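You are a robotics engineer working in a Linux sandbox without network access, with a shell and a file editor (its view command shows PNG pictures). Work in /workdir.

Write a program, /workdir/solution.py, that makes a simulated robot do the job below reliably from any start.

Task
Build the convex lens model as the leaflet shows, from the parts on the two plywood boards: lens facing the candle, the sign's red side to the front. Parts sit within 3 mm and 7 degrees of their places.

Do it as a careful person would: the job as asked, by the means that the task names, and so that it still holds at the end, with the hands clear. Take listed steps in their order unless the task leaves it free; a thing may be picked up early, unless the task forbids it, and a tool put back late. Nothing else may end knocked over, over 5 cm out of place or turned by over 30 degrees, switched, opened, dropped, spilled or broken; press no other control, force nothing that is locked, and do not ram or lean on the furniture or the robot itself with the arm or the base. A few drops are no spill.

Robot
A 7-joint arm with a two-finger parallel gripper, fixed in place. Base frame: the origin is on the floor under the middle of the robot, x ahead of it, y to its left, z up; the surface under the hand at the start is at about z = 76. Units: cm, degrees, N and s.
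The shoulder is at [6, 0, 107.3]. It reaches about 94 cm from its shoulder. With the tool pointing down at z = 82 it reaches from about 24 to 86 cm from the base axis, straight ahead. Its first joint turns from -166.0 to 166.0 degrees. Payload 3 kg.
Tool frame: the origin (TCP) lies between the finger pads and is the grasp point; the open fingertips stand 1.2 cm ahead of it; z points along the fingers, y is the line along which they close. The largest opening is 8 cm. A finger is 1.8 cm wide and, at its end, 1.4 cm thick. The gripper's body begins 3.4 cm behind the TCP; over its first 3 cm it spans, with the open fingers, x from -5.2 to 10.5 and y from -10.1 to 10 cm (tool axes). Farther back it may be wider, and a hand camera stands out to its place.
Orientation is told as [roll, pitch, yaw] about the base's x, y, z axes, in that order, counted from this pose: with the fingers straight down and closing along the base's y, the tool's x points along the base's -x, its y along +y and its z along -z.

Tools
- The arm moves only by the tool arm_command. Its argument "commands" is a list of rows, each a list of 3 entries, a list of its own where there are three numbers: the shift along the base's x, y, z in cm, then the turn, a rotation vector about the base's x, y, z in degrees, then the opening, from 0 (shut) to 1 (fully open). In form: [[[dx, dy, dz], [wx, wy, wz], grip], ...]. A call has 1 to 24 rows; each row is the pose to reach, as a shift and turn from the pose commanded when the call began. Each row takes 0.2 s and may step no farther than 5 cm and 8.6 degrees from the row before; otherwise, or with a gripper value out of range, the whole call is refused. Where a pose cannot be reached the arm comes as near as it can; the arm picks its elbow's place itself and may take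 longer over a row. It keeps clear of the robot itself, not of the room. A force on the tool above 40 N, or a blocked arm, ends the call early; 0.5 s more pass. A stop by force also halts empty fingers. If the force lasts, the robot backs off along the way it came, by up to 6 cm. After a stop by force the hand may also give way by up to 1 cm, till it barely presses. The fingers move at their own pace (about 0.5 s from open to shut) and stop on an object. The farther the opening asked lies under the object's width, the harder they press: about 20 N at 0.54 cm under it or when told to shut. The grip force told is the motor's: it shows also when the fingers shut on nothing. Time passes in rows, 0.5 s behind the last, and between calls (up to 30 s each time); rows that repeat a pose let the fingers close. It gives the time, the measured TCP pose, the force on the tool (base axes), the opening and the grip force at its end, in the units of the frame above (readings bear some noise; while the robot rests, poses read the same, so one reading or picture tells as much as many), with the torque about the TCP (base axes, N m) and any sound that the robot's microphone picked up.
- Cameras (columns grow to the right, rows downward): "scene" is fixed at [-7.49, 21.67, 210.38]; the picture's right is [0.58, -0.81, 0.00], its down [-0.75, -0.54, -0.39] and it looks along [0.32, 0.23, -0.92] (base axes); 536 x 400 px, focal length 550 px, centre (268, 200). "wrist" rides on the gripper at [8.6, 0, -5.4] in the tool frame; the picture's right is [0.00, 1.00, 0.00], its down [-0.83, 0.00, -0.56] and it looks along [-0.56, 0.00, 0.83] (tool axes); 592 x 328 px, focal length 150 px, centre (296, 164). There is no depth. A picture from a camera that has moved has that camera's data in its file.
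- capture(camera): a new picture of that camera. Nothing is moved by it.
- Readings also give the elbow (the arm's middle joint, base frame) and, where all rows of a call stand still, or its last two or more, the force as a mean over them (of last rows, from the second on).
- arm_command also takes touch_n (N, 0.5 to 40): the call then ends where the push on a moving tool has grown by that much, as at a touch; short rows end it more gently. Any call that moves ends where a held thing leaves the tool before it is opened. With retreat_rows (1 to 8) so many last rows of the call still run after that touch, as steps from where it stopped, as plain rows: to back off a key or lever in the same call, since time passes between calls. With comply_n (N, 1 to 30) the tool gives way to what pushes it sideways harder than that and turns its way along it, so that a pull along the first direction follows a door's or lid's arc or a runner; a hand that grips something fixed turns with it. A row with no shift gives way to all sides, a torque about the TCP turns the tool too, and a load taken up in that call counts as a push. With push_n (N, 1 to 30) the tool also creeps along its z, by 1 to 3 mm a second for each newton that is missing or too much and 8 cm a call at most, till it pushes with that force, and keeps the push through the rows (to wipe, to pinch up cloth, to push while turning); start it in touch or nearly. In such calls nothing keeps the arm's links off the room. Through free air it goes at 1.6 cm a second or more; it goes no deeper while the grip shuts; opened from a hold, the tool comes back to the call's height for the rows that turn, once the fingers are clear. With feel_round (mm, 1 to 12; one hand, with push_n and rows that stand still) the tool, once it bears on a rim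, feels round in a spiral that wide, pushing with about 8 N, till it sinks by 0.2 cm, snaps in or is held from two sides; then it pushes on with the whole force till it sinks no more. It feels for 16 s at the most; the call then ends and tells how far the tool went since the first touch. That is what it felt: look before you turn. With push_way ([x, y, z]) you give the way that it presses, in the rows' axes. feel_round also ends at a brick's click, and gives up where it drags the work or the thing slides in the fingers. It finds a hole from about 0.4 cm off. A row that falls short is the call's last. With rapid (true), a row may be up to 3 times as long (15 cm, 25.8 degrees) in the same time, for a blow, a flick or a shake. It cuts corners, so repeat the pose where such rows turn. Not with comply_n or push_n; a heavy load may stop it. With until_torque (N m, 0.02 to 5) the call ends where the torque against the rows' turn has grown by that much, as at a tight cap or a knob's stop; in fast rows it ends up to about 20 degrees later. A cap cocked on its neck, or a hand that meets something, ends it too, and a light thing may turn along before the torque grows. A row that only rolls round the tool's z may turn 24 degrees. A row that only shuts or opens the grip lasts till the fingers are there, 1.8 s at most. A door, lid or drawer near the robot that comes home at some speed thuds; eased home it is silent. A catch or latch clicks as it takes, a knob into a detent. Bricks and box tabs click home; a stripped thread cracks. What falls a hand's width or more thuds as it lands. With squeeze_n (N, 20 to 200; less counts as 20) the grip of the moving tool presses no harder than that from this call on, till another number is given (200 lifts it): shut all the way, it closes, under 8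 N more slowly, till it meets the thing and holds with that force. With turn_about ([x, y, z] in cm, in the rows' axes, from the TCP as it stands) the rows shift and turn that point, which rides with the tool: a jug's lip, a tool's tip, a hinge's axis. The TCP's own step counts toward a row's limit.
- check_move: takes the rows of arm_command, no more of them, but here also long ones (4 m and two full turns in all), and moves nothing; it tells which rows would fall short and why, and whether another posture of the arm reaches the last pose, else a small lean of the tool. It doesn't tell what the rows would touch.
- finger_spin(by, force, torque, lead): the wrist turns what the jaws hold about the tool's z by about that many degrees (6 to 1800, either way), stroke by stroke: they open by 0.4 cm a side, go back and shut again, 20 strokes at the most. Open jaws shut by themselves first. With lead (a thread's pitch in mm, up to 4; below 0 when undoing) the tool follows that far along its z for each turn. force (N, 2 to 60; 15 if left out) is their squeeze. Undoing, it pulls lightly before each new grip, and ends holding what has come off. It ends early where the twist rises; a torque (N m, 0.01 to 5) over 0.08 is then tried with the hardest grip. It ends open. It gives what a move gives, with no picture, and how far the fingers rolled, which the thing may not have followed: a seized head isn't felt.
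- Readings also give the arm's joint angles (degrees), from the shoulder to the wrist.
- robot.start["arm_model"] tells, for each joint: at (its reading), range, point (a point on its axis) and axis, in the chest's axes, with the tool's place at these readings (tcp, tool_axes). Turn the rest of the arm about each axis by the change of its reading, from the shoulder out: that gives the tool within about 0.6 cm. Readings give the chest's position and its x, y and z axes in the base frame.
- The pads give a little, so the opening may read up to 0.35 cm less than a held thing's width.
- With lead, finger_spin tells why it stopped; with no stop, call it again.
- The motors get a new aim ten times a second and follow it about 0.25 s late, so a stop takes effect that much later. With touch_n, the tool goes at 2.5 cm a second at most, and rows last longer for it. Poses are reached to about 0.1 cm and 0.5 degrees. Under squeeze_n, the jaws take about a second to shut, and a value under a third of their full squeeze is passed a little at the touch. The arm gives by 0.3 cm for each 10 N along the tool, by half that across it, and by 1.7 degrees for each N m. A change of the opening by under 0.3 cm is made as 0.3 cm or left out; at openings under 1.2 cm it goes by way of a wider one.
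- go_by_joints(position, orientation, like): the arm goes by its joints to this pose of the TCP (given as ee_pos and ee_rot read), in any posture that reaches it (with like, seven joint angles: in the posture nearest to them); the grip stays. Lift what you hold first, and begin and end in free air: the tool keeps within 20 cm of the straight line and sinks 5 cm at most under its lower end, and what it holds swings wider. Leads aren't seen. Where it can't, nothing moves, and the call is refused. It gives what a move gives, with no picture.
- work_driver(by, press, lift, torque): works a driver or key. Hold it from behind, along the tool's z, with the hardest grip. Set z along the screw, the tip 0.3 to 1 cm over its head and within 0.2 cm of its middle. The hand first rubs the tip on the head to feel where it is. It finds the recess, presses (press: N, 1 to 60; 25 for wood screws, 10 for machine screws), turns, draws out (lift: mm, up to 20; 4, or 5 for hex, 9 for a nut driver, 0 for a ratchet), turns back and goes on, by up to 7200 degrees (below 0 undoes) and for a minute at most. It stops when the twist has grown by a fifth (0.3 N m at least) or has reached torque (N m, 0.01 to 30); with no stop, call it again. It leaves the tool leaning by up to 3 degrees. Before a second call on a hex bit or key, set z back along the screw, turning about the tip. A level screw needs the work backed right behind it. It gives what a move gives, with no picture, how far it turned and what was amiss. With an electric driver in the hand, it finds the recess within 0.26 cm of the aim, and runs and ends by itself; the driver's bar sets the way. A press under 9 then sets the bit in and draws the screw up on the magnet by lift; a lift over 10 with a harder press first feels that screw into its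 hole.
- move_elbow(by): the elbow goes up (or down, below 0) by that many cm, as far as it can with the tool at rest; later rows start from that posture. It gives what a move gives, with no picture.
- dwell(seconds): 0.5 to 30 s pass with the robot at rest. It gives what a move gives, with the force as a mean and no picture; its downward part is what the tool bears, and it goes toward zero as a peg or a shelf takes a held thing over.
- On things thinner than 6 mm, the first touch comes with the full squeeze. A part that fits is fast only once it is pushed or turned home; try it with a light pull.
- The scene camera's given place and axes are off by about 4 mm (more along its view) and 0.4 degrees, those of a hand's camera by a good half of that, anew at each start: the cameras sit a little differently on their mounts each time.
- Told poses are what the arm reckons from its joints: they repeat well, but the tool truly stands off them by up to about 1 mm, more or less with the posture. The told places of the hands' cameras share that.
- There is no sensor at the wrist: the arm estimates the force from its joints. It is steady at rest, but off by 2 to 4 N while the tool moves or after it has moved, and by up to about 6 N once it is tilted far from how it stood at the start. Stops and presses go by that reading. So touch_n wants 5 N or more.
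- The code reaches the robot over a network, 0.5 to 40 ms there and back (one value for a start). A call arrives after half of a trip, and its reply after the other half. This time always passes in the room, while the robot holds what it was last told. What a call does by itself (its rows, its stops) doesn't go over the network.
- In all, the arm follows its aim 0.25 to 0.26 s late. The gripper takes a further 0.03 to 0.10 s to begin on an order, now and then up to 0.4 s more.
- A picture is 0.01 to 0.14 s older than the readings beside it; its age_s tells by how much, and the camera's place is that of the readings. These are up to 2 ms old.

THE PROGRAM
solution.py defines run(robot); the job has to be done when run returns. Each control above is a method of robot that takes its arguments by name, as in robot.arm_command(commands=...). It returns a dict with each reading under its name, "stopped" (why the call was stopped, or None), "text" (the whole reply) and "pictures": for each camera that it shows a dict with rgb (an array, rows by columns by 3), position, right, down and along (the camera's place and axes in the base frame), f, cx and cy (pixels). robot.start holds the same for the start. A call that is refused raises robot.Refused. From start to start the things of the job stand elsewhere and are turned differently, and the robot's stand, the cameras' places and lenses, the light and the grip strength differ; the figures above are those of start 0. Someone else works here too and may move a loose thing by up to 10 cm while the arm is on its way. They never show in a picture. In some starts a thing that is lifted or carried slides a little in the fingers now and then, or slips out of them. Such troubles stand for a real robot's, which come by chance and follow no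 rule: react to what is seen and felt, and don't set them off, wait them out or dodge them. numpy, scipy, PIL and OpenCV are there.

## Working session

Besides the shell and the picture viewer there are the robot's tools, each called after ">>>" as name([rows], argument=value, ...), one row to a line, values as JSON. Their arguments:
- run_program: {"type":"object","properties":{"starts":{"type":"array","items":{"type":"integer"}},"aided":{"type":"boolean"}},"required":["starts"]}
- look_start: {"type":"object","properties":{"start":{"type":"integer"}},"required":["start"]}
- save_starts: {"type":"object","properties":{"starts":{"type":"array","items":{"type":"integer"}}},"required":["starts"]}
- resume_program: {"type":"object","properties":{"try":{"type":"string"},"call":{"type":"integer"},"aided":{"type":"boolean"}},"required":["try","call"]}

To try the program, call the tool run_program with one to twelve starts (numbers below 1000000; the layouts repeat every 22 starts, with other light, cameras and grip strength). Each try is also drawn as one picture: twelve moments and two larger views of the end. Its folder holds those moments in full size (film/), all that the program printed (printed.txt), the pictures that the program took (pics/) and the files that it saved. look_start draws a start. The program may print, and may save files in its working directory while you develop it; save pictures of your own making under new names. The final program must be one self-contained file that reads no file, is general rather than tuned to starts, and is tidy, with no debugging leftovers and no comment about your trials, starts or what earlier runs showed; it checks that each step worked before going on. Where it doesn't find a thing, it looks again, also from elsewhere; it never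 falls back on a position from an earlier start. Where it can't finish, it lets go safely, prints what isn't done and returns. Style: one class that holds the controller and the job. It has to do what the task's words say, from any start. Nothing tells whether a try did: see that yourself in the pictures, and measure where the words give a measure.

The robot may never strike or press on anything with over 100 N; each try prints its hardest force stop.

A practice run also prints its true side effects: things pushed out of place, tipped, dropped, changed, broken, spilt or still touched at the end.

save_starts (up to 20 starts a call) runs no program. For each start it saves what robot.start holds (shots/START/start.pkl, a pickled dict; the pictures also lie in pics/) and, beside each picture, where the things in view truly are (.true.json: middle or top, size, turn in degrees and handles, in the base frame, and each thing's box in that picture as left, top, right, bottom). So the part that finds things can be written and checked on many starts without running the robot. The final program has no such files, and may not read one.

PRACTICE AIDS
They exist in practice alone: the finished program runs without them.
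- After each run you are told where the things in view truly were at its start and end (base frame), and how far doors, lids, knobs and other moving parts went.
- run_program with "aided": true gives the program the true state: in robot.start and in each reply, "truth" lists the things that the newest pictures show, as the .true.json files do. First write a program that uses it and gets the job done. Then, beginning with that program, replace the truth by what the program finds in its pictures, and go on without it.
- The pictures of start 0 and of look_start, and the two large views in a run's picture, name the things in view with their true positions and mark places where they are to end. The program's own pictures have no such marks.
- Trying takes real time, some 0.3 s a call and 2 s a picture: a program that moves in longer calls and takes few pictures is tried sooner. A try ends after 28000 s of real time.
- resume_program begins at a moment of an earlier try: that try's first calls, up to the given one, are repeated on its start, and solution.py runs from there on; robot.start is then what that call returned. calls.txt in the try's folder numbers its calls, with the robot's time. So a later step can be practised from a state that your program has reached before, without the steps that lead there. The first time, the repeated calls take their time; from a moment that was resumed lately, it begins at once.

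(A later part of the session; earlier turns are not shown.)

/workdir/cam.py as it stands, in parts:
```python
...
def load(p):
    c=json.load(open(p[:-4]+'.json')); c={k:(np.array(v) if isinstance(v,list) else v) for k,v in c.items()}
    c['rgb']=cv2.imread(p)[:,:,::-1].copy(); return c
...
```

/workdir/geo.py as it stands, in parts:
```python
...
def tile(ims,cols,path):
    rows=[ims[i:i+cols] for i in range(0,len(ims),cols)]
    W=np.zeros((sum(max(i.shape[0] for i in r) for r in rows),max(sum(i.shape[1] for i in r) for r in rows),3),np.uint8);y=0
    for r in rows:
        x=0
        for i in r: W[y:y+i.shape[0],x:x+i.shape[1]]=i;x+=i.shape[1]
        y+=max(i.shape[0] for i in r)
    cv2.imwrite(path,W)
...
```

```bash
cd /workdir; cat src/c_arm.py src/d_look.py; cat solution.py
```

```text
class LensModelBuilder:
    """The controller and the job."""

    def __init__(self, robot):
        self.robot = robot
        self.reading = robot.start
        self.aim = self.tool()
        self.opening = MAX_OPENING
        joints = np.array(robot.start["arm_model"]["point"]) + robot.start["chest position"]
        self.shoulder = joints[1]
        self.upper_arm = np.linalg.norm(joints[3] - joints[1])
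        self.forearm = np.linalg.norm(joints[4] - joints[3])
        self.mount = invert(self.tool()) @ self.camera_pose(robot.start["pictures"]["wrist"])
        self.mount_error = np.eye(4)
        self.table = 76.0
        self.things = {name: SimpleNamespace(name=name, kind=name.split()[-1], shape=SHAPES[name.split()[-1]],
                                             pose=None, done=False) for name in FIXTURES + PARTS}
        self.held = None
        self.in_hand = None
        self.random = np.random.default_rng(0)

    # ------------------------------------------------------------------ the arm and the room it moves in

    def tool(self):
        axes = Rotation.from_euler("xyz", self.reading["ee_rot"], degrees=True).as_matrix()
        return frame(axes, self.reading["ee_pos"]) @ DOWN

    def wrist(self, places, pointing):
        """With the elbow up: the wrist's place, the forearm's axis and the way from the wrist to the last joint."""
        last = places - HAND_LENGTH * pointing
        axis = unit((last - self.shoulder) * (1, 1, 0)) + .3 * Z
        for _ in range(8):
            offset = unit(axis - dot(axis, pointing)[..., None] * pointing)
            arm = last - WRIST_OFFSET * offset - self.shoulder
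            reach = np.linalg.norm(arm, axis=-1)
            corner = (reach ** 2 + self.forearm ** 2 - self.upper_arm ** 2) / (2 * reach * self.forearm)
            pitch = np.arcsin(arm[..., 2] / reach) - np.arccos(np.clip(corner, -1, 1)) - np.radians(FOREARM_CRANK)
            axis = unit(arm * (1, 1, 0)) * np.cos(pitch)[..., None] + np.sin(pitch)[..., None] * Z
        return arm + self.shoulder, axis, offset

    def posture(self, poses):
        """How the arm stands at these tool poses, and the strain of it: infinite where it shouldn't go."""
        pointing = poses[..., :3, 2]
        place, axis, offset = self.wrist(poses[..., :3, 3], pointing)
        reach = np.linalg.norm(place - self.shoulder, axis=-1)
        bend = angle_between(axis, pointing)
        twist = np.degrees(np.arctan2(dot(offset, poses[..., :3, 1]), -dot(offset, poses[..., :3, 0])))
        twist = (twist + 225) % 360 - 225
        hinge = np.cross(pointing, offset)
        roll = angle_between(hinge, np.cross(axis, Z))
        strain = (np.maximum(reach - 68.5, 0) / 2.5 + np.maximum(22 - bend, 0) / 12
                  + np.maximum(np.abs(twist + 45) - 120, 0) / 30 + np.maximum(roll - 60, 0) / 40)
        fine = (reach < 71.2) & (reach > 28) & (bend > 9) & (np.abs(twist + 45) < 148) & (roll < 100)
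        return SimpleNamespace(strain=np.where(fine, strain, np.inf), twist=twist,
                               link=frame(np.stack([offset, hinge, pointing], -1), place),
                               forearm=frame(np.stack([axis, hinge, np.cross(axis, hinge)], -1), place))

    @staticmethod
    def hand_boxes(opening):
        w = opening / 2
        fingers = [box((-half, half), (side * (w + near), side * (w + far)), zs) for side in (-1, 1)
                   for half, near, far, zs in FINGER]
        return np.array(fingers + HAND)

    def obstacles(self, without=()):
        """Boxes round all that is known to stand on the table, and the table."""
        boxes = [box((-200, 200), (-200, 200), (self.table - 20, self.table))[None]]
        for thing in self.things.values():
            if thing.pose is not None and thing is not self.held and all(thing is not t for t in without):
                boxes.append(carry_boxes(thing.pose, thing.shape.boxes))
        return np.concatenate(boxes)

    def clearance(self, poses, opening, obstacles, limit=2.0):
        """The least gap between the obstacles and the fingers, hand and wrist, less each one's margin."""
        arm = self.posture(poses)
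        hand = self.hand_boxes(opening)
        boxes = np.concatenate([carry_boxes(poses, hand), carry_boxes(arm.link, WRIST),
                                carry_boxes(arm.forearm, FOREARM)], -3)
        margins = np.where(np.arange(boxes.shape[-3]) < 2 * len(FINGER), FINGER_MARGIN, BODY_MARGIN)
        return np.minimum((box_gaps(boxes, obstacles, limit + BODY_MARGIN) - margins).min(-1), limit)

    @staticmethod
    def line(a, b, step=1.0, degrees=4.0):
        """Poses from a (left out) to b, the TCP going straight."""
        way, vector = b[:3, 3] - a[:3, 3], turn_between(a, b)
        count = int(max(np.linalg.norm(way) / step, np.linalg.norm(vector) / degrees)) + 1
        s = np.arange(1, count + 1) / count
        return frame(turn(vector, s)[:, :3, :3] @ a[:3, :3], a[:3, 3] + s[:, None] * way)

    def sweep(self, a, b):
        """Poses from a (left out) to b, going round the shoulder, with the last joint turning evenly."""
        ends = np.stack([a, b])
        arms = ends[:, :3, 3] - self.shoulder
        bearings = np.degrees(np.arctan2(arms[:, 1], arms[:, 0]))
        local = turn(Z, -bearings) @ shift(-self.shoulder) @ ends
        twists = self.posture(ends).twist
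        count = int(max(np.linalg.norm(arms[1] - arms[0]) / 1.2, np.ptp(twists) / 3.5, np.ptp(bearings) / 2,
                        angle_between(a[:3, 2], b[:3, 2]) / 3.5)) + 1
        s = np.arange(1, count + 1) / count
        mixed = (shift(self.shoulder) @ turn(Z, np.interp(s, (0, 1), bearings))
                 @ (local[0] + s[:, None, None] * (local[1] - local[0])))
        places, pointing = mixed[:, :3, 3], unit(mixed[:, :3, 2])
        offset = self.wrist(places, pointing)[2]
        axes = np.stack([-offset, np.cross(offset, pointing), pointing], -1)
        return frame(axes, places) @ turn(Z, np.interp(s, (0, 1), twists))

    def route(self, start, goal):
        """A clear way between two tool poses: direct, else over the top, drawn in toward the robot if need be."""
        obstacles = self.obstacles()

        def room(poses):
            gaps = self.clearance(poses, self.opening, obstacles)
            if self.held is not None:
                load = carry_boxes(poses @ self.in_hand, self.held.shape.boxes)
                gaps = np.minimum(gaps, box_gaps(load, obstacles, 2.0).min(-1))
            return gaps

        def raised(pose, height, inward, upright):
            back = unit((self.shoulder - pose[:3, 3]) * (1, 1, 0))
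            lean = np.cross(pose[:3, 2], -Z)
            axes = turn(unit(lean), upright * angle_between(pose[:3, 2], -Z)) @ pose
            return frame(axes[:3, :3], pose[:3, 3] + inward * back + max(height - pose[2, 3], 0) * Z)

        ends = np.stack([start, goal])
        at_ends, best = room(ends), (-np.inf, None)
        top = ends[:, 2, 3].max()
        heights = [top, top + 3] + [h for h in self.table + np.array([13, 18, 24, 32]) if h > top + 4]
        for way in [None] + sorted(product(heights, (0, 4, 9, 18), (0, 1)), key=lambda w: w[0] + w[1] + 6 * w[2]):
            if way is None:
                path = self.sweep(start, goal)
            else:
                a, b = raised(start, *way), raised(goal, *way)
                path = np.concatenate([self.line(start, a), self.sweep(a, b), self.line(b, goal)])
            gone = (np.linalg.norm(path[:, None, :3, 3] - ends[:, :3, 3], axis=-1)
                    + .15 * np.linalg.norm([turn_between(end, path) for end in ends], axis=-1).T)
            if np.isinf(self.posture(path).strain[gone[:, 0] > 4]).any():
                continue
            spare = (room(path) - np.minimum((at_ends - .1 + .15 * gone).min(1), 1.2)).min()
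            if spare >= 0:
                return path
            best = max(best, (spare, path), key=lambda b: b[0])
        return best[1] if best[0] > -.5 else None

    def command(self, path, hold=0, **options):
        """Sends poses to the arm, in as many calls as it takes. Tells why it stopped early, if it did."""
        path = np.concatenate([path] + [path[-1:]] * hold)
        for first in range(0, len(path), 24):
            poses = path[first:first + 24]
            rows = [[way.tolist(), vector.tolist(), float(np.clip(self.opening / MAX_OPENING, 0, 1))]
                    for way, vector in zip(poses[:, :3, 3] - self.aim[:3, 3], turn_between(self.aim, poses))]
            self.reading = self.robot.arm_command(commands=rows, **options)
            trouble = self.reading["stopped"] or ("out of reach" if "out of reach" in self.reading["text"] else None)
            self.aim = self.tool() if trouble else poses[-1]
            if trouble:
                return trouble
        return None

    def follow(self, path):
        """Moves through free air along a finely sampled path."""
        rows, last = [], self.aim
        for here, beyond in zip(path, path[1:]):
            if (np.linalg.norm(beyond[:3, 3] - last[:3, 3]) > 3.5 or np.linalg.norm(turn_between(last, beyond)) > 8
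                    or angle_between(here[:3, 3] - last[:3, 3], beyond[:3, 3] - here[:3, 3]) > 30):
                rows.extend(self.line(last, here, 4.5, 8.3))
                last = here
        rows.extend(self.line(last, path[-1], 4.5, 8.3))
        trouble = self.command(np.array(rows))
        if trouble:
            raise RuntimeError(f"the arm stopped on its way: {trouble}")
        # The arm's own aim isn't told; the readings scatter round it.
        now = self.tool()
        self.aim = frame((turn(turn_between(self.aim, now), .2) @ self.aim)[:3, :3],
                         .8 * self.aim[:3, 3] + .2 * now[:3, 3])

    def travel(self, goal):
        path = self.route(self.aim, goal)
        if path is None:
            raise RuntimeError("no clear way was found")
        self.follow(path)
        if abs(self.reading["joint angles"][2]) > 22:
            self.reading = self.robot.move_elbow(by=12)

    @staticmethod
    def camera_pose(shot):
        return frame(np.stack([shot["right"], shot["down"], shot["along"]], -1), shot["position"])

    # ------------------------------------------------------------------ looking

    def viewpoint(self, target, distance, wanted=None, avoid=(), subject=None):
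        """A clear, reachable tool pose that shows the target, from the wanted side or from none seen before."""
        out = unit((target - self.shoulder) * (1, 1, 0))
        turns = chain(turn(np.cross(out, Z), [0, 15, 30]), turn(Z, np.arange(0, 360, 15.)),
                      turn(Y, [-20, 0, 15, 30]), DOWN)
        spots = np.array(list(product((-.55, 0, .55), (-.55, -.25, 0), (1,))))
        poses = np.repeat(turns, len(spots), 0)
        spots = np.tile(spots, (len(turns), 1))
        sides = -unit((poses[:, :3, :3] @ self.mount[:3, :3] @ spots[..., None])[..., 0])
        poses[:, :3, 3] = target + distance * sides - poses[:, :3, :3] @ self.mount[:3, 3]
        arm = self.posture(poses)
        cost = (arm.strain + .4 * np.abs(spots[:, 0]) + .4 * np.abs(spots[:, 1] + .25)
                + angle_between(poses[:, :3, 2], -Z) / 60 + np.abs(arm.twist - self.posture(self.aim).twist) / 300)
        if wanted is not None:
            cost += angle_between(sides, wanted) / 15
        else:
            cost += np.abs(angle_between(sides, Z) - 33) / 20
        for side in avoid:
            cost += np.maximum(55 - angle_between(sides, side), 0) / 15
        order = np.argsort(cost)[:min(np.isfinite(cost).sum(), 900)]
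        order = order[self.clearance(poses[order], self.opening, self.obstacles()) > 1.0]
        around = target + np.array([(0, 0, 0), (1, 0, 0), (-1, 0, 0), (0, 1, 0), (0, -1, 0)])
        eyes = (target + distance * sides[order])[:, None]
        screened = hidden(eyes, around + 0 * eyes, self.obstacles([subject])[1:], 1.0).mean(-1)
        for i in order[np.argsort(cost[order] + 5 * screened)[:12]]:
            if self.route(self.aim, poses[i]) is not None:
                return poses[i]
        return None

import sys,pickle,json; sys.path.insert(0,'/workdir')
from main import *
def run(robot):
    b=LensModelBuilder(robot); T=b.things; log=[]
    def put(n,c,yaw): T[n].pose=shift(np.array(c,float))@turn(Z,yaw)
    put('base',(30.3,42.8,77.85),-45);put('screen board',(9.7,65.8,76.8),-45);put('lens board',(52.8,21.6,76.8),-50);put('leaflet',(70.4,48.1,90.8),-43)
    put('first block',(1.5,70.4,79.2),158);put('second block',(-1.8,59.7,77.2),80);put('screen',(13.8,69.9,82.1),-45);put('sign',(10.1,66.2,78.9),-45)
    put('cup',(53.9,30,81.4),0);put('lens',(46.9,21.8,78.9),-140);put('cap',(57.5,21.4,78.5),0);put('candle',(52.2,14.6,80),0)
    def see(n,off,d,az,el):
        t=carry(T[n].pose,[off])[0]; w=(turn(Z,az+heading(T[n].pose))@turn(Y,-el))[:3,0]
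        p=b.viewpoint(t,d,w,subject=T[n])
        if p is None: print('no view',n,d,az,el); return
        b.travel(p); r=robot.capture(camera='wrist'); log.append((n,b.reading,r['pictures']['wrist']))
    for a in ((-8,12,-90,70),(8,12,-90,70),(0,14,0,60),(0,14,180,60),(-8,13,90,60),(5,13,90,70),(-15,9,0,50),(-15,9,-90,50),(14,9,-90,50),(7,9,180,55)): see('base',(a[0],0,.6),*a[1:])
    for az,el,d in ((0,85,8),(90,55,9),(-90,55,9),(180,55,9),(0,25,12)): see('cup',(0,0,2.5),d,az,el)
    for n in ('lens','cap','candle'):
        for az,el in ((0,80),(90,45),(-90,45),(180,45),(0,45)): see(n,(0,0,.5),9,az,el)
    for n in ('first block','second block'):
        for az,el in ((0,80),(60,45),(-60,45),(180,45)): see(n,(0,0,0),8.5,az,el)
    for az,el in ((-90,45),(90,65),(0,55),(180,55)): see('sign',(0,0,1),11,az,el)
    for az,el in ((-90,35),(90,45),(0,55),(180,55)): see('screen',(0,0,1),15,az,el)
    for w in (8,6,3.2,2.4,1.3,.3):
        b.opening=w;b.command(b.aim[None],3); r=robot.capture(camera='wrist'); log.append(('hand',b.reading,r['pictures']['wrist']))
    pickle.dump(log,open('log.pkl','wb'))
    print([np.round(l[1]['joint angles'][2]) for l in log])
```

```bash
cd /workdir; cat geo.py cam.py tr.py up.py; ls runs; ls shots/0 shots/0/pics
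```

```text
from cam import *
from scipy.spatial.transform import Rotation as Rot
from scipy.optimize import least_squares
from scipy.ndimage import map_coordinates
def seg(a,b,step=.25,pol=0,trim=.15):
    a=np.array(a,float);b=np.array(b,float);L=np.linalg.norm(b-a);t=(b-a)/L
    n=step if isinstance(step,int) else max(2,int(L/step))
    s=np.linspace(trim,L-trim,n) if L>2.5*trim else np.full(n,L/2)
    return np.c_[a+s[:,None]*t,np.tile(t,(n,1)),np.full(n,pol)]
def circ(c,r,n=40,pol=0):
    a=np.linspace(0,2*np.pi,n,endpoint=False)
    return np.c_[np.array(c)+r*np.c_[np.cos(a),np.sin(a),0*a],-np.sin(a),np.cos(a),0*a,np.full(n,pol)]
def rectg(x0,x1,y0,y1,z,nx,ny,pol):
    return np.vstack([seg((x0,y0,z),(x1,y0,z),nx,pol),seg((x1,y0,z),(x1,y1,z),ny,pol),seg((x1,y1,z),(x0,y1,z),nx,pol),seg((x0,y1,z),(x0,y0,z),ny,pol)])
def corr(c,x):
    R=np.c_[c['right'],c['down'],c['along']]
    R2=R@Rot.from_rotvec(np.radians(x[3:6])).as_matrix()
    d=dict(c);d['position']=c['position']+R@x[:3];d['right'],d['down'],d['along']=R2.T
    if len(x)>6:d['f']=c['f']*(1+x[6]/100)
    return d
def match(c,P,T,pol,reach,thr=4):
    uv=proj(c,P);t=proj(c,P+.02*T)-uv;t/=np.linalg.norm(t,axis=1)[:,None]+1e-9
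    n=np.c_[t[:,1],-t[:,0]]
    s=np.arange(-reach-1,reach+1.01,.25)
    g=c['rgb'].astype(np.float32)
    pr=0
    for k in(-1,0,1):
        q=(uv[:,None]+s[None,:,None]*n[:,None]+k*.8*t[:,None]-.5).astype(np.float32)
        pr=pr+cv2.remap(g,q[...,0],q[...,1],cv2.INTER_CUBIC)/3
    d=pr[:,6:]-pr[:,:-6];s=s[3:-3]
    m=np.where(pol[:,None]==0,np.linalg.norm(d,axis=2)/1.7,d.mean(2)*pol[:,None])
    w=m*np.exp(-.5*(s/reach/.8)**2)
    pk=(m[:,1:-1]>=m[:,2:])&(m[:,1:-1]>m[:,:-2])
    i=np.argmax(w[:,1:-1]*pk,1)+1;k=np.arange(len(i))
    a,b,e=m[k,i-1],m[k,i],m[k,i+1]
    o=s[i]+.25*np.clip(.5*(a-e)/(a-2*b+e-1e-9),-.5,.5)
    ok=pk[k,i-1]&(b>thr)&(uv[:,0]>5)&(uv[:,0]<2*c['cx']-5)&(uv[:,1]>5)&(uv[:,1]<2*c['cy']-5)&((P-c['position'])@c['along']>1)
    if c['f']<200: ok&=~((uv[:,1]>203)&(np.abs(np.abs(uv[:,0]-296)-80-(uv[:,1]-210)*.6)<50))&(uv[:,1]<280)
    return uv+o[:,None]*n,n,ok,b
def solve(pics,model,p0,free,reaches=(5,3,2,1.5,1.5),thr=4,show=True):
    p=dict(p0)
    def camx(p): return np.array([p[k] for k in 'cx cy cz ca cb cc cf'.split()])
    for reach in reaches:
        M=[]
        for c in pics:
            cc=corr(c,camx(p));E,vis=model(p,cc['position']);uv,n,ok,b=match(cc,E[:,:3],E[:,3:6],E[:,6],reach,thr);M.append((uv,n,ok&vis))
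        def res(x):
            q=dict(p);q.update(zip(free,x));r=[]
            for c,(uv,n,ok) in zip(pics,M):
                cc=corr(c,camx(q));E,_=model(q,cc['position'])
                r.append(((proj(cc,E[ok,:3])-uv[ok])*n[ok]).sum(1))
            r.append(.05*(x-[p0[k] for k in free]))
            return np.concatenate(r)
        s=least_squares(res,[p[k] for k in free],loss='cauchy',f_scale=reach/5,max_nfev=15)
        p.update(zip(free,s.x))
    if show:
        print('n',len(s.fun),'med',np.median(np.abs(s.fun)).round(3),{k:round(float(p[k]),3) for k in free})
    return p
def overlay(pics,model,p,s=3,pad=12):
    out=[]
    for c in pics:
        cc=corr(c,np.array([p[k] for k in 'cx cy cz ca cb cc cf'.split()]));E,vis=model(p,cc['position'])
        uv=proj(cc,E[vis,:3]);im=cv2.resize(c['rgb'][:,:,::-1],None,fx=s,fy=s,interpolation=cv2.INTER_CUBIC)
        for u,v in uv:
            if 0<=u*s<im.shape[1] and 0<=v*s<im.shape[0]: cv2.circle(im,(int(u*s),int(v*s)),1,(255,0,255),-1)
        a=np.clip(uv.min(0)-pad,0,None).astype(int)*s;b=(uv.max(0)+pad).astype(int)*s
        out.append(im[a[1]:b[1],a[0]:b[0]])
    return out
def tile(ims,cols,path):
    rows=[ims[i:i+cols] for i in range(0,len(ims),cols)]
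    W=np.zeros((sum(max(i.shape[0] for i in r) for r in rows),max(sum(i.shape[1] for i in r) for r in rows),3),np.uint8);y=0
    for r in rows:
        x=0
        for i in r: W[y:y+i.shape[0],x:x+i.shape[1]]=i;x+=i.shape[1]
        y+=max(i.shape[0] for i in r)
    cv2.imwrite(path,W)
def place(E,p):
    R=Rz(p['yaw'])@Rot.from_rotvec(np.radians([p.get('rx',0),p.get('ry',0),0])).as_matrix()
    return np.c_[E[:,:3]@R.T+[p['x'],p['y'],p['z']],E[:,3:6]@R.T,E[:,6]]
def local(cam,p):
    R=Rz(p['yaw'])@Rot.from_rotvec(np.radians([p.get('rx',0),p.get('ry',0),0])).as_matrix()
    return (cam-[p['x'],p['y'],p['z']])@R
def base(p,cam):
    lc=local(cam,p)
    o=rectg(-p['L'],p['L'],-p['W'],p['W'],0,40,16,0)
    ov=np.r_[np.full(40,lc[1]>-p['W']+.3),np.full(16,lc[0]<p['L']-.3),np.full(40,lc[1]<p['W']-.3),np.full(16,lc[0]>-p['L']+.3)]
    w=p['lw'];z=p['lz']
    E=[rectg(p['a0'],p['a1'],p['ay']-w,p['ay']+w,z,16,2,1),rectg(p['b0'],p['b1'],p['ay']-w,p['ay']+w,z,16,2,1),
       rectg(p['bx']-w,p['bx']+w,p['c0'],p['c1'],z,2,6,1),rectg(p['bx']-w,p['bx']+w,p['d0'],p['d1'],z,2,6,1),
       rectg(p['px']-p['pw'],p['px']+p['pw'],p['py']-p['pw'],p['py']+p['pw'],0,6,6,-1),rectg(p['px']-p['pw'],p['px']+p['pw'],p['qy']-p['pw'],p['qy']+p['pw'],0,6,6,-1),
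       rectg(p['s0'],p['s1'],p['sy']-p['sw'],p['sy']+p['sw'],0,16,2,-1),circ((p['rx_'],p['ry_'],0),p['rr'],30,-1)]
    E=np.vstack(E)
    top=circ((p['bx'],p['ay'],p['bh']),p['br'],40,0);bot=circ((p['bx'],p['ay'],0),p['bR'],40,1)
    tv=((lc-top[:,:3])[:,:2]*(top[:,:2]-[p['bx'],0])).sum(1)<0
    bv=((lc-bot[:,:3])[:,:2]*(bot[:,:2]-[p['bx'],0])).sum(1)>0
    return place(np.vstack([o,E,top,bot]),p),np.r_[ov,np.ones(len(E),bool),tv,bv]
B=dict(x=35.9,y=62.4,z=78.5,yaw=-42.3,cx=0,cy=0,cz=.5,ca=0,cb=0,cc=0,cf=0,L=18.5,W=6.15,lw=.12,lz=0,a0=-13,a1=-4.4,b0=3.5,b1=11.8,ay=0,bx=-.5,c0=3.6,c1=5.8,d0=-5.9,d1=-3.9,px=-15,py=3.4,qy=-3.4,pw=1.25,s0=2,s1=11.1,sy=-5.1,sw=.2,rx_=14,ry_=0,rr=1.65,bh=1.3,br=2.6,bR=2.9)
import json,numpy as np,cv2
def load(p):
    c=json.load(open(p[:-4]+'.json')); c={k:(np.array(v) if isinstance(v,list) else v) for k,v in c.items()}
    c['rgb']=cv2.imread(p)[:,:,::-1].copy(); return c
def ray(c,u,v):
    d=c['along']+c['right']*(u-c['cx'])/c['f']+c['down']*(v-c['cy'])/c['f']; return d/np.linalg.norm(d)
def tri(obs):
    A=np.zeros((3,3));b=np.zeros(3)
    for c,u,v in obs:
        d=ray(c,u,v);M=np.eye(3)-np.outer(d,d);A+=M;b+=M@c['position']
    return np.linalg.solve(A,b)
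def proj(c,P):
    d=np.asarray(P)-c['position'];z=d@c['along']
    return np.stack([c['cx']+c['f']*(d@c['right'])/z,c['cy']+c['f']*(d@c['down'])/z],-1)
def Rz(a):
    a=np.radians(a);return np.array([[np.cos(a),-np.sin(a),0],[np.sin(a),np.cos(a),0],[0,0,1]])
def rect(c,org,ex,ey,xr,yr,s):
    xs=np.arange(xr[0]*s,xr[1]*s)/s; ys=np.arange(yr[1]*s,yr[0]*s,-1)/s
    X,Y=np.meshgrid(xs,ys);P=np.array(org)+X[...,None]*ex+Y[...,None]*ey
    uv=(proj(c,P)-.5).astype(np.float32)
    im=cv2.remap(c['rgb'],uv[...,0],uv[...,1],cv2.INTER_CUBIC)[:,:,::-1].copy()
    return im
def grid(im,xr,yr,s,step=1):
    for x in range(int(np.ceil(xr[0])),int(xr[1])+1,step):
        u=int((x-xr[0])*s);cv2.line(im,(u,0),(u,8),(0,0,255),1);cv2.putText(im,str(x),(u-6,20),0,.35,(0,0,255))
    for y in range(int(np.ceil(yr[0])),int(yr[1])+1,step):
        v=int((yr[1]-y)*s);cv2.line(im,(0,v),(8,v),(0,0,255),1);cv2.putText(im,str(y),(10,v+4),0,.35,(0,0,255))
    return im
import json,pickle,sys
for s in sys.argv[1:]:
    d=pickle.load(open(f'shots/{s}/start.pkl','rb'))
    sc=d['pictures']['scene']; w=d['pictures']['wrist']
    print('==',s,d['ee_pos'],d['ee_rot'],'cam',sc['position'],sc['f'],w['f'], w['position'],w['along'],d['joint angles'])
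    seen={}
    for c in ('scene','wrist'):
        for t in json.load(open(f'shots/{s}/pics/000_{c}.true.json'))['things']:
            seen[(t['name'],tuple(t['centre']))]=t
    for k in sorted(seen):
        t=seen[k]; print('   ',t['name'],t['centre'],t['yaw'],t['tilt'])
import sys,cv2,numpy as np
# up.py out scale cols files[:x0,y0,x1,y1]
out=sys.argv[1]; s=float(sys.argv[2]); cols=int(sys.argv[3]); ims=[]
for f in sys.argv[4:]:
    p=f.split(':'); im=cv2.imread(p[0])
    if len(p)>1:
        a=[int(x) for x in p[1].split(',')]; im=im[a[1]:a[3],a[0]:a[2]]
    ims.append(cv2.resize(im,None,fx=s,fy=s,interpolation=cv2.INTER_CUBIC if s>1 else cv2.INTER_AREA))
h=max(i.shape[0] for i in ims); w=max(i.shape[1] for i in ims)
rows=(len(ims)+cols-1)//cols
W=np.zeros((h*rows,w*cols,3),np.uint8)
for k,i in enumerate(ims): W[h*(k//cols):h*(k//cols)+i.shape[0],w*(k%cols):w*(k%cols)+i.shape[1]]=i
cv2.imwrite(out,W)
002_start1
004_start1
005_start1
006_start2
007_start19
008_start19
009_start19
shots/0:
pics
start.pkl

shots/0/pics:
000_scene.json
000_scene.png
000_scene.true.json
000_wrist.json
000_wrist.png
000_wrist.true.json
```

View /workdir/start0/pics/000_scene.png

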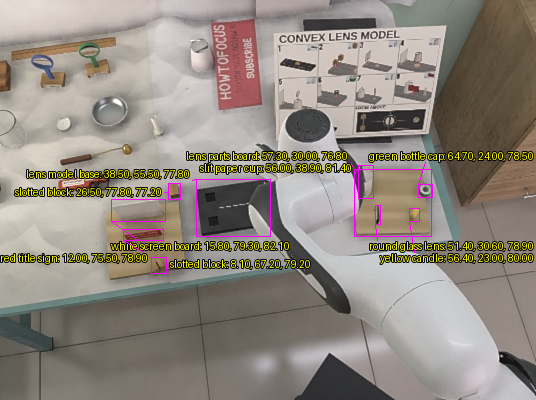

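```bash
cd /workdir; cat shots/0/pics/000_scene.true.json | head -c 3500; echo; ls runs/009_start19 runs/009_start19/pics | head -70; python3 - <<'E'
import pickle
d=pickle.load(open('shots/0/start.pkl','rb'))
print(d.keys()); print(d['text'][:1500])
E
```

```text
{"time_s": 0.0, "things": [{"name": "lens model base", "centre": [38.5, 55.5, 77.8], "size": [37.0, 12.5, 3.7], "yaw": -45.0, "tilt": 0, "foot_top_z": [76.0, 79.7], "box": [196, 179, 270, 236]}, {"name": "slotted block", "centre": [8.1, 67.2, 79.2], "size": [2.4, 2.4, 3.2], "yaw": 156.0, "tilt": 0, "foot_top_z": [77.6, 80.8], "box": [151, 257, 166, 273]}, {"name": "slotted block", "centre": [26.5, 77.8, 77.2], "size": [2.4, 2.4, 3.2], "yaw": -127.0, "tilt": 90, "foot_top_z": [76.0, 78.4], "box": [168, 183, 180, 199]}, {"name": "white screen board", "centre": [15.8, 79.3, 82.1], "size": [11.0, 0.3, 11.5], "yaw": -45.0, "tilt": 2, "foot_top_z": [76.4, 87.9], "box": [111, 199, 165, 221]}, {"name": "red title sign", "centre": [12.0, 75.5, 78.9], "size": [9.0, 0.3, 5.0], "yaw": -45.0, "tilt": 0, "foot_top_z": [76.4, 81.4], "box": [123, 229, 163, 240]}, {"name": "slit paper cup", "centre": [56.0, 38.9, 81.4], "size": [7.0, 6.8, 7.6], "yaw": -136.0, "tilt": 0, "foot_top_z": [77.6, 85.2], "box": [358, 165, 373, 198]}, {"name": "round glass lens", "centre": [51.4, 30.6, 78.9], "size": [5.0, 5.0, 0.8], "yaw": -143.0, "tilt": 90, "foot_top_z": [76.3, 81.5], "box": [375, 205, 380, 224]}, {"name": "green bottle cap", "centre": [64.7, 24.0, 78.5], "size": [3.2, 3.2, 1.8], "yaw": 9.0, "tilt": 0, "foot_top_z": [77.6, 79.4], "box": [418, 184, 432, 197]}, {"name": "yellow candle", "centre": [56.4, 23.0, 80.0], "size": [1.3, 1.3, 7.2], "yaw": 127.0, "tilt": 0, "foot_top_z": [76.4, 83.6], "box": [409, 208, 419, 221]}, {"name": "lens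 parts board", "centre": [57.3, 30.0, 76.8], "size": [19.0, 18.0, 1.6], "yaw": -53.0, "tilt": 0, "foot_top_z": [76.0, 77.6], "box": [354, 169, 431, 236]}]}
runs/009_start19:
calls.txt
film
film.png
log.pkl
pics
printed.txt
solution.py

runs/009_start19/pics:
000_scene.json
000_scene.png
000_wrist.json
000_wrist.png
002_wrist.json
002_wrist.png
004_wrist.json
004_wrist.png
007_wrist.json
007_wrist.png
009_wrist.json
009_wrist.png
011_wrist.json
011_wrist.png
016_wrist.json
016_wrist.png
020_wrist.json
020_wrist.png
024_wrist.json
024_wrist.png
027_wrist.json
027_wrist.png
031_wrist.json
031_wrist.png
035_wrist.json
035_wrist.png
037_wrist.json
037_wrist.png
039_wrist.json
039_wrist.png
042_wrist.json
042_wrist.png
045_wrist.json
045_wrist.png
049_wrist.json
049_wrist.png
052_wrist.json
052_wrist.png
056_wrist.json
056_wrist.png
060_wrist.json
060_wrist.png
063_wrist.json
063_wrist.png
066_wrist.json
066_wrist.png
068_wrist.json
068_wrist.png
070_wrist.json
070_wrist.png
073_wrist.json
073_wrist.png
075_wrist.json
075_wrist.png
078_wrist.json
078_wrist.png
080_wrist.json
080_wrist.png
082_wrist.json
082_wrist.png
dict_keys(['stopped', 'text', 'clock', 'ee_pos', 'ee_rot', 'force', 'wrist_torque', 'width', 'grasp_force', 'joint angles', 'elbow', 'chest position', 'chest axes', 'pictures', 'arm_model'])
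clock: 0.0
ee_pos: [31.4, 43.09, 109.76]
ee_rot: [0.0, 0.0, 0.0]
force: [0.0, 0.0, 0.0]
wrist_torque: [0.0, 0.0, 0.0]
width: 8.01
grasp_force: 0.0
joint angles: [59.0, -9.2, 0.4, 125.1, 0.1, 64.1, 59.4]
elbow: [7.5, 2.69, 139.8]
chest position: [0.01, -0.02, 107.3]
chest axes: [[1.0, 0.0, 0.0], [0.0, 1.0, 0.0], [0.0, 0.0, 1.0]]
```

```bash
cd /workdir; python3 - <<'E'
import pickle,cv2,numpy as np
from geo import tile
L=pickle.load(open('runs/009_start19/log.pkl','rb'))
print([(i,l[0]) for i,l in enumerate(L)])
ims=[L[i][2]['rgb'][:,:,::-1] for i in (0,3,11,16,21,27,31,35,38,43)]
tile(ims,2,'v/a.png')
E
```

```text
[(0, 'base'), (1, 'base'), (2, 'base'), (3, 'base'), (4, 'base'), (5, 'base'), (6, 'base'), (7, 'base'), (8, 'base'), (9, 'base'), (10, 'cup'), (11, 'cup'), (12, 'cup'), (13, 'cup'), (14, 'cup'), (15, 'lens'), (16, 'lens'), (17, 'lens'), (18, 'lens'), (19, 'lens'), (20, 'cap'), (21, 'cap'), (22, 'cap'), (23, 'cap'), (24, 'cap'), (25, 'candle'), (26, 'candle'), (27, 'candle'), (28, 'candle'), (29, 'candle'), (30, 'first block'), (31, 'first block'), (32, 'first block'), (33, 'first block'), (34, 'second block'), (35, 'second block'), (36, 'second block'), (37, 'second block'), (38, 'sign'), (39, 'sign'), (40, 'sign'), (41, 'sign'), (42, 'screen'), (43, 'screen'), (44, 'screen'), (45, 'screen'), (46, 'hand'), (47, 'hand'), (48, 'hand'), (49, 'hand'), (50, 'hand'), (51, 'hand')]
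```

View /workdir/v/a.png

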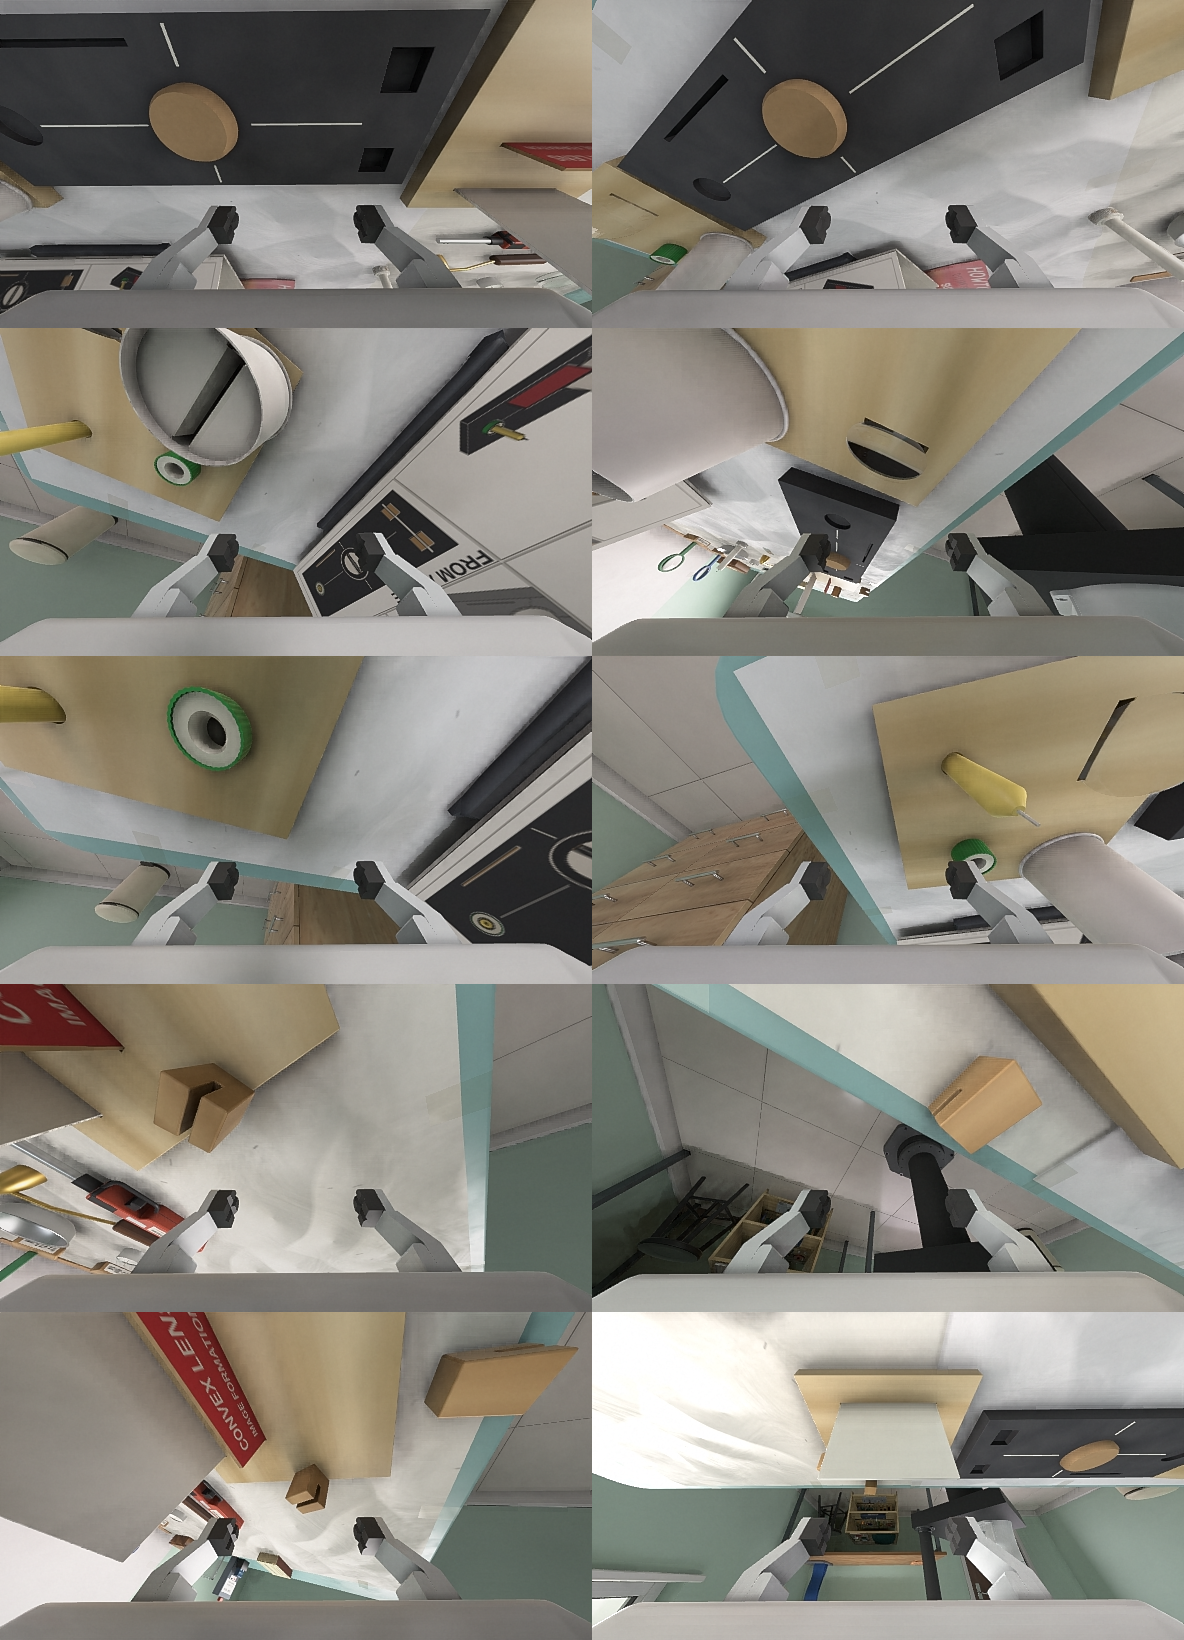

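```bash
cd /workdir; python3 tr.py 0 1 20 | cut -c1-150; python3 - <<'E'
import json,glob,collections
for s in range(22):
    n=collections.Counter()
    seen={}
    for c in ('scene','wrist'):
        for t in json.load(open(f'/workdir/shots/{s}/pics/000_{c}.true.json'))['things']:
            seen[(t['name'],tuple(t['centre']))]=t
    print(s,len(seen),sorted(set(k[0].split()[-1][:3]+k[0][0] for k in seen)))
E
```

```text
== 0 [31.4, 43.09, 109.76] [0.0, 0.0, 0.0] cam [ -7.49  21.67 210.38] 549.5 150.4 [ 22.88  43.11 115.25] [ 5.625e-01 -6.000e-04 -8.269e-01] [59.0, -9.
    green bottle cap [64.7, 24.0, 78.5] 9.0 0
    lens model base [38.5, 55.5, 77.8] -45.0 0
    lens parts board [57.3, 30.0, 76.8] -53.0 0
    red title sign [12.0, 75.5, 78.9] -45.0 0
    round glass lens [51.4, 30.6, 78.9] -143.0 90
    slit paper cup [56.0, 38.9, 81.4] -136.0 0
    slotted block [8.1, 67.2, 79.2] 156.0 0
    slotted block [26.5, 77.8, 77.2] -127.0 90
    white screen board [15.8, 79.3, 82.1] -45.0 2
    yellow candle [56.4, 23.0, 80.0] 127.0 0
== 1 [42.69, 32.15, 110.01] [0.0, 0.0, 0.0] cam [-33.28  72.38 164.91] 444.8 150.4 [ 34.02  32.14 115.51] [ 0.5625 -0.0011 -0.8268] [40.4, -11.5, 0.8,
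    green bottle cap [48.4, 19.9, 78.5] -105.0 0
    lens model base [29.6, 45.8, 77.8] -48.0 0
    lens model leaflet [62.3, 49.1, 90.8] -50.0 0
    lens parts board [51.3, 23.7, 76.8] -45.0 0
    red title sign [6.3, 69.9, 78.9] -66.0 0
    round glass lens [45.4, 23.4, 78.9] -135.0 90
    slit paper cup [60.9, 16.9, 80.8] -163.0 22
    slotted block [6.4, 84.6, 77.2] 97.0 90
    slotted block [18.2, 70.1, 77.2] -58.0 90
    white screen board [11.2, 72.0, 82.1] -66.0 2
    yellow candle [51.3, 16.6, 80.0] 135.0 0
== 20 [41.05, 15.2, 109.77] [0.0, 0.0, 0.0] cam [ 27.02 -60.3  141.86] 479.7 150.4 [ 32.53  15.18 115.28] [ 5.623e-01 -1.000e-04 -8.269e-01] [22.9, -3
    green bottle cap [49.2, -16.1, 78.5] 48.0 0
    lens model base [58.4, 16.1, 77.8] -88.0 0
    red title sign [57.9, 46.4, 78.9] -92.0 0
    round glass lens [52.5, -11.0, 78.9] -176.0 90
    slit paper cup [63.7, -19.3, 81.4] -151.0 0
    slotted block [53.6, 47.2, 79.2] -116.0 0
    slotted block [61.1, 58.6, 77.2] 177.0 90
    white screen board [63.2, 46.2, 82.1] -92.0 2
    yellow candle [52.6, -20.0, 80.0] 94.0 0
0 10 ['basl', 'blos', 'boal', 'boaw', 'cany', 'capg', 'cups', 'lenr', 'sigr']
1 11 ['basl', 'blos', 'boal', 'boaw', 'cany', 'capg', 'cups', 'leal', 'lenr', 'sigr']
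2 9 ['basl', 'blos', 'boaw', 'cany', 'capg', 'cups', 'lenr', 'sigr']
3 10 ['basl', 'blos', 'boal', 'boaw', 'cany', 'capg', 'cups', 'lenr', 'sigr']
4 10 ['basl', 'blos', 'boal', 'boaw', 'cany', 'capg', 'cups', 'lenr', 'sigr']
5 10 ['basl', 'blos', 'boal', 'boaw', 'cany', 'capg', 'cups', 'lenr', 'sigr']
6 9 ['basl', 'blos', 'boaw', 'cany', 'capg', 'cups', 'lenr', 'sigr']
7 9 ['basl', 'blos', 'boaw', 'cany', 'capg', 'cups', 'lenr', 'sigr']
8 10 ['basl', 'blos', 'boas', 'boaw', 'cany', 'capg', 'cups', 'lenr', 'sigr']
9 10 ['basl', 'blos', 'boal', 'boaw', 'cany', 'capg', 'cups', 'lenr', 'sigr']
10 10 ['basl', 'blos', 'boal', 'boaw', 'cany', 'capg', 'cups', 'lenr', 'sigr']
11 11 ['basl', 'blos', 'boal', 'boaw', 'cany', 'capg', 'cups', 'leal', 'lenr', 'sigr']
12 10 ['basl', 'blos', 'boal', 'boaw', 'cany', 'capg', 'cups', 'lenr', 'sigr']
13 10 ['basl', 'blos', 'boas', 'boaw', 'cany', 'capg', 'cups', 'lenr', 'sigr']
14 9 ['basl', 'blos', 'boaw', 'cany', 'capg', 'cups', 'lenr', 'sigr']
15 10 ['basl', 'blos', 'boal', 'boaw', 'cany', 'capg', 'cups', 'lenr', 'sigr']
16 10 ['basl', 'blos', 'boal', 'boaw', 'cany', 'capg', 'cups', 'lenr', 'sigr']
17 10 ['basl', 'blos', 'boas', 'boaw', 'cany', 'capg', 'cups', 'lenr', 'sigr']
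18 10 ['basl', 'blos', 'boal', 'boaw', 'cany', 'capg', 'cups', 'lenr', 'sigr']
19 11 ['basl', 'blos', 'boal', 'boaw', 'cany', 'capg', 'cups', 'leal', 'lenr', 'sigr']
20 9 ['basl', 'blos', 'boaw', 'cany', 'capg', 'cups', 'lenr', 'sigr']
21 11 ['basl', 'blos', 'boal', 'boaw', 'cany', 'capg', 'cups', 'leal', 'lenr', 'sigr']
```

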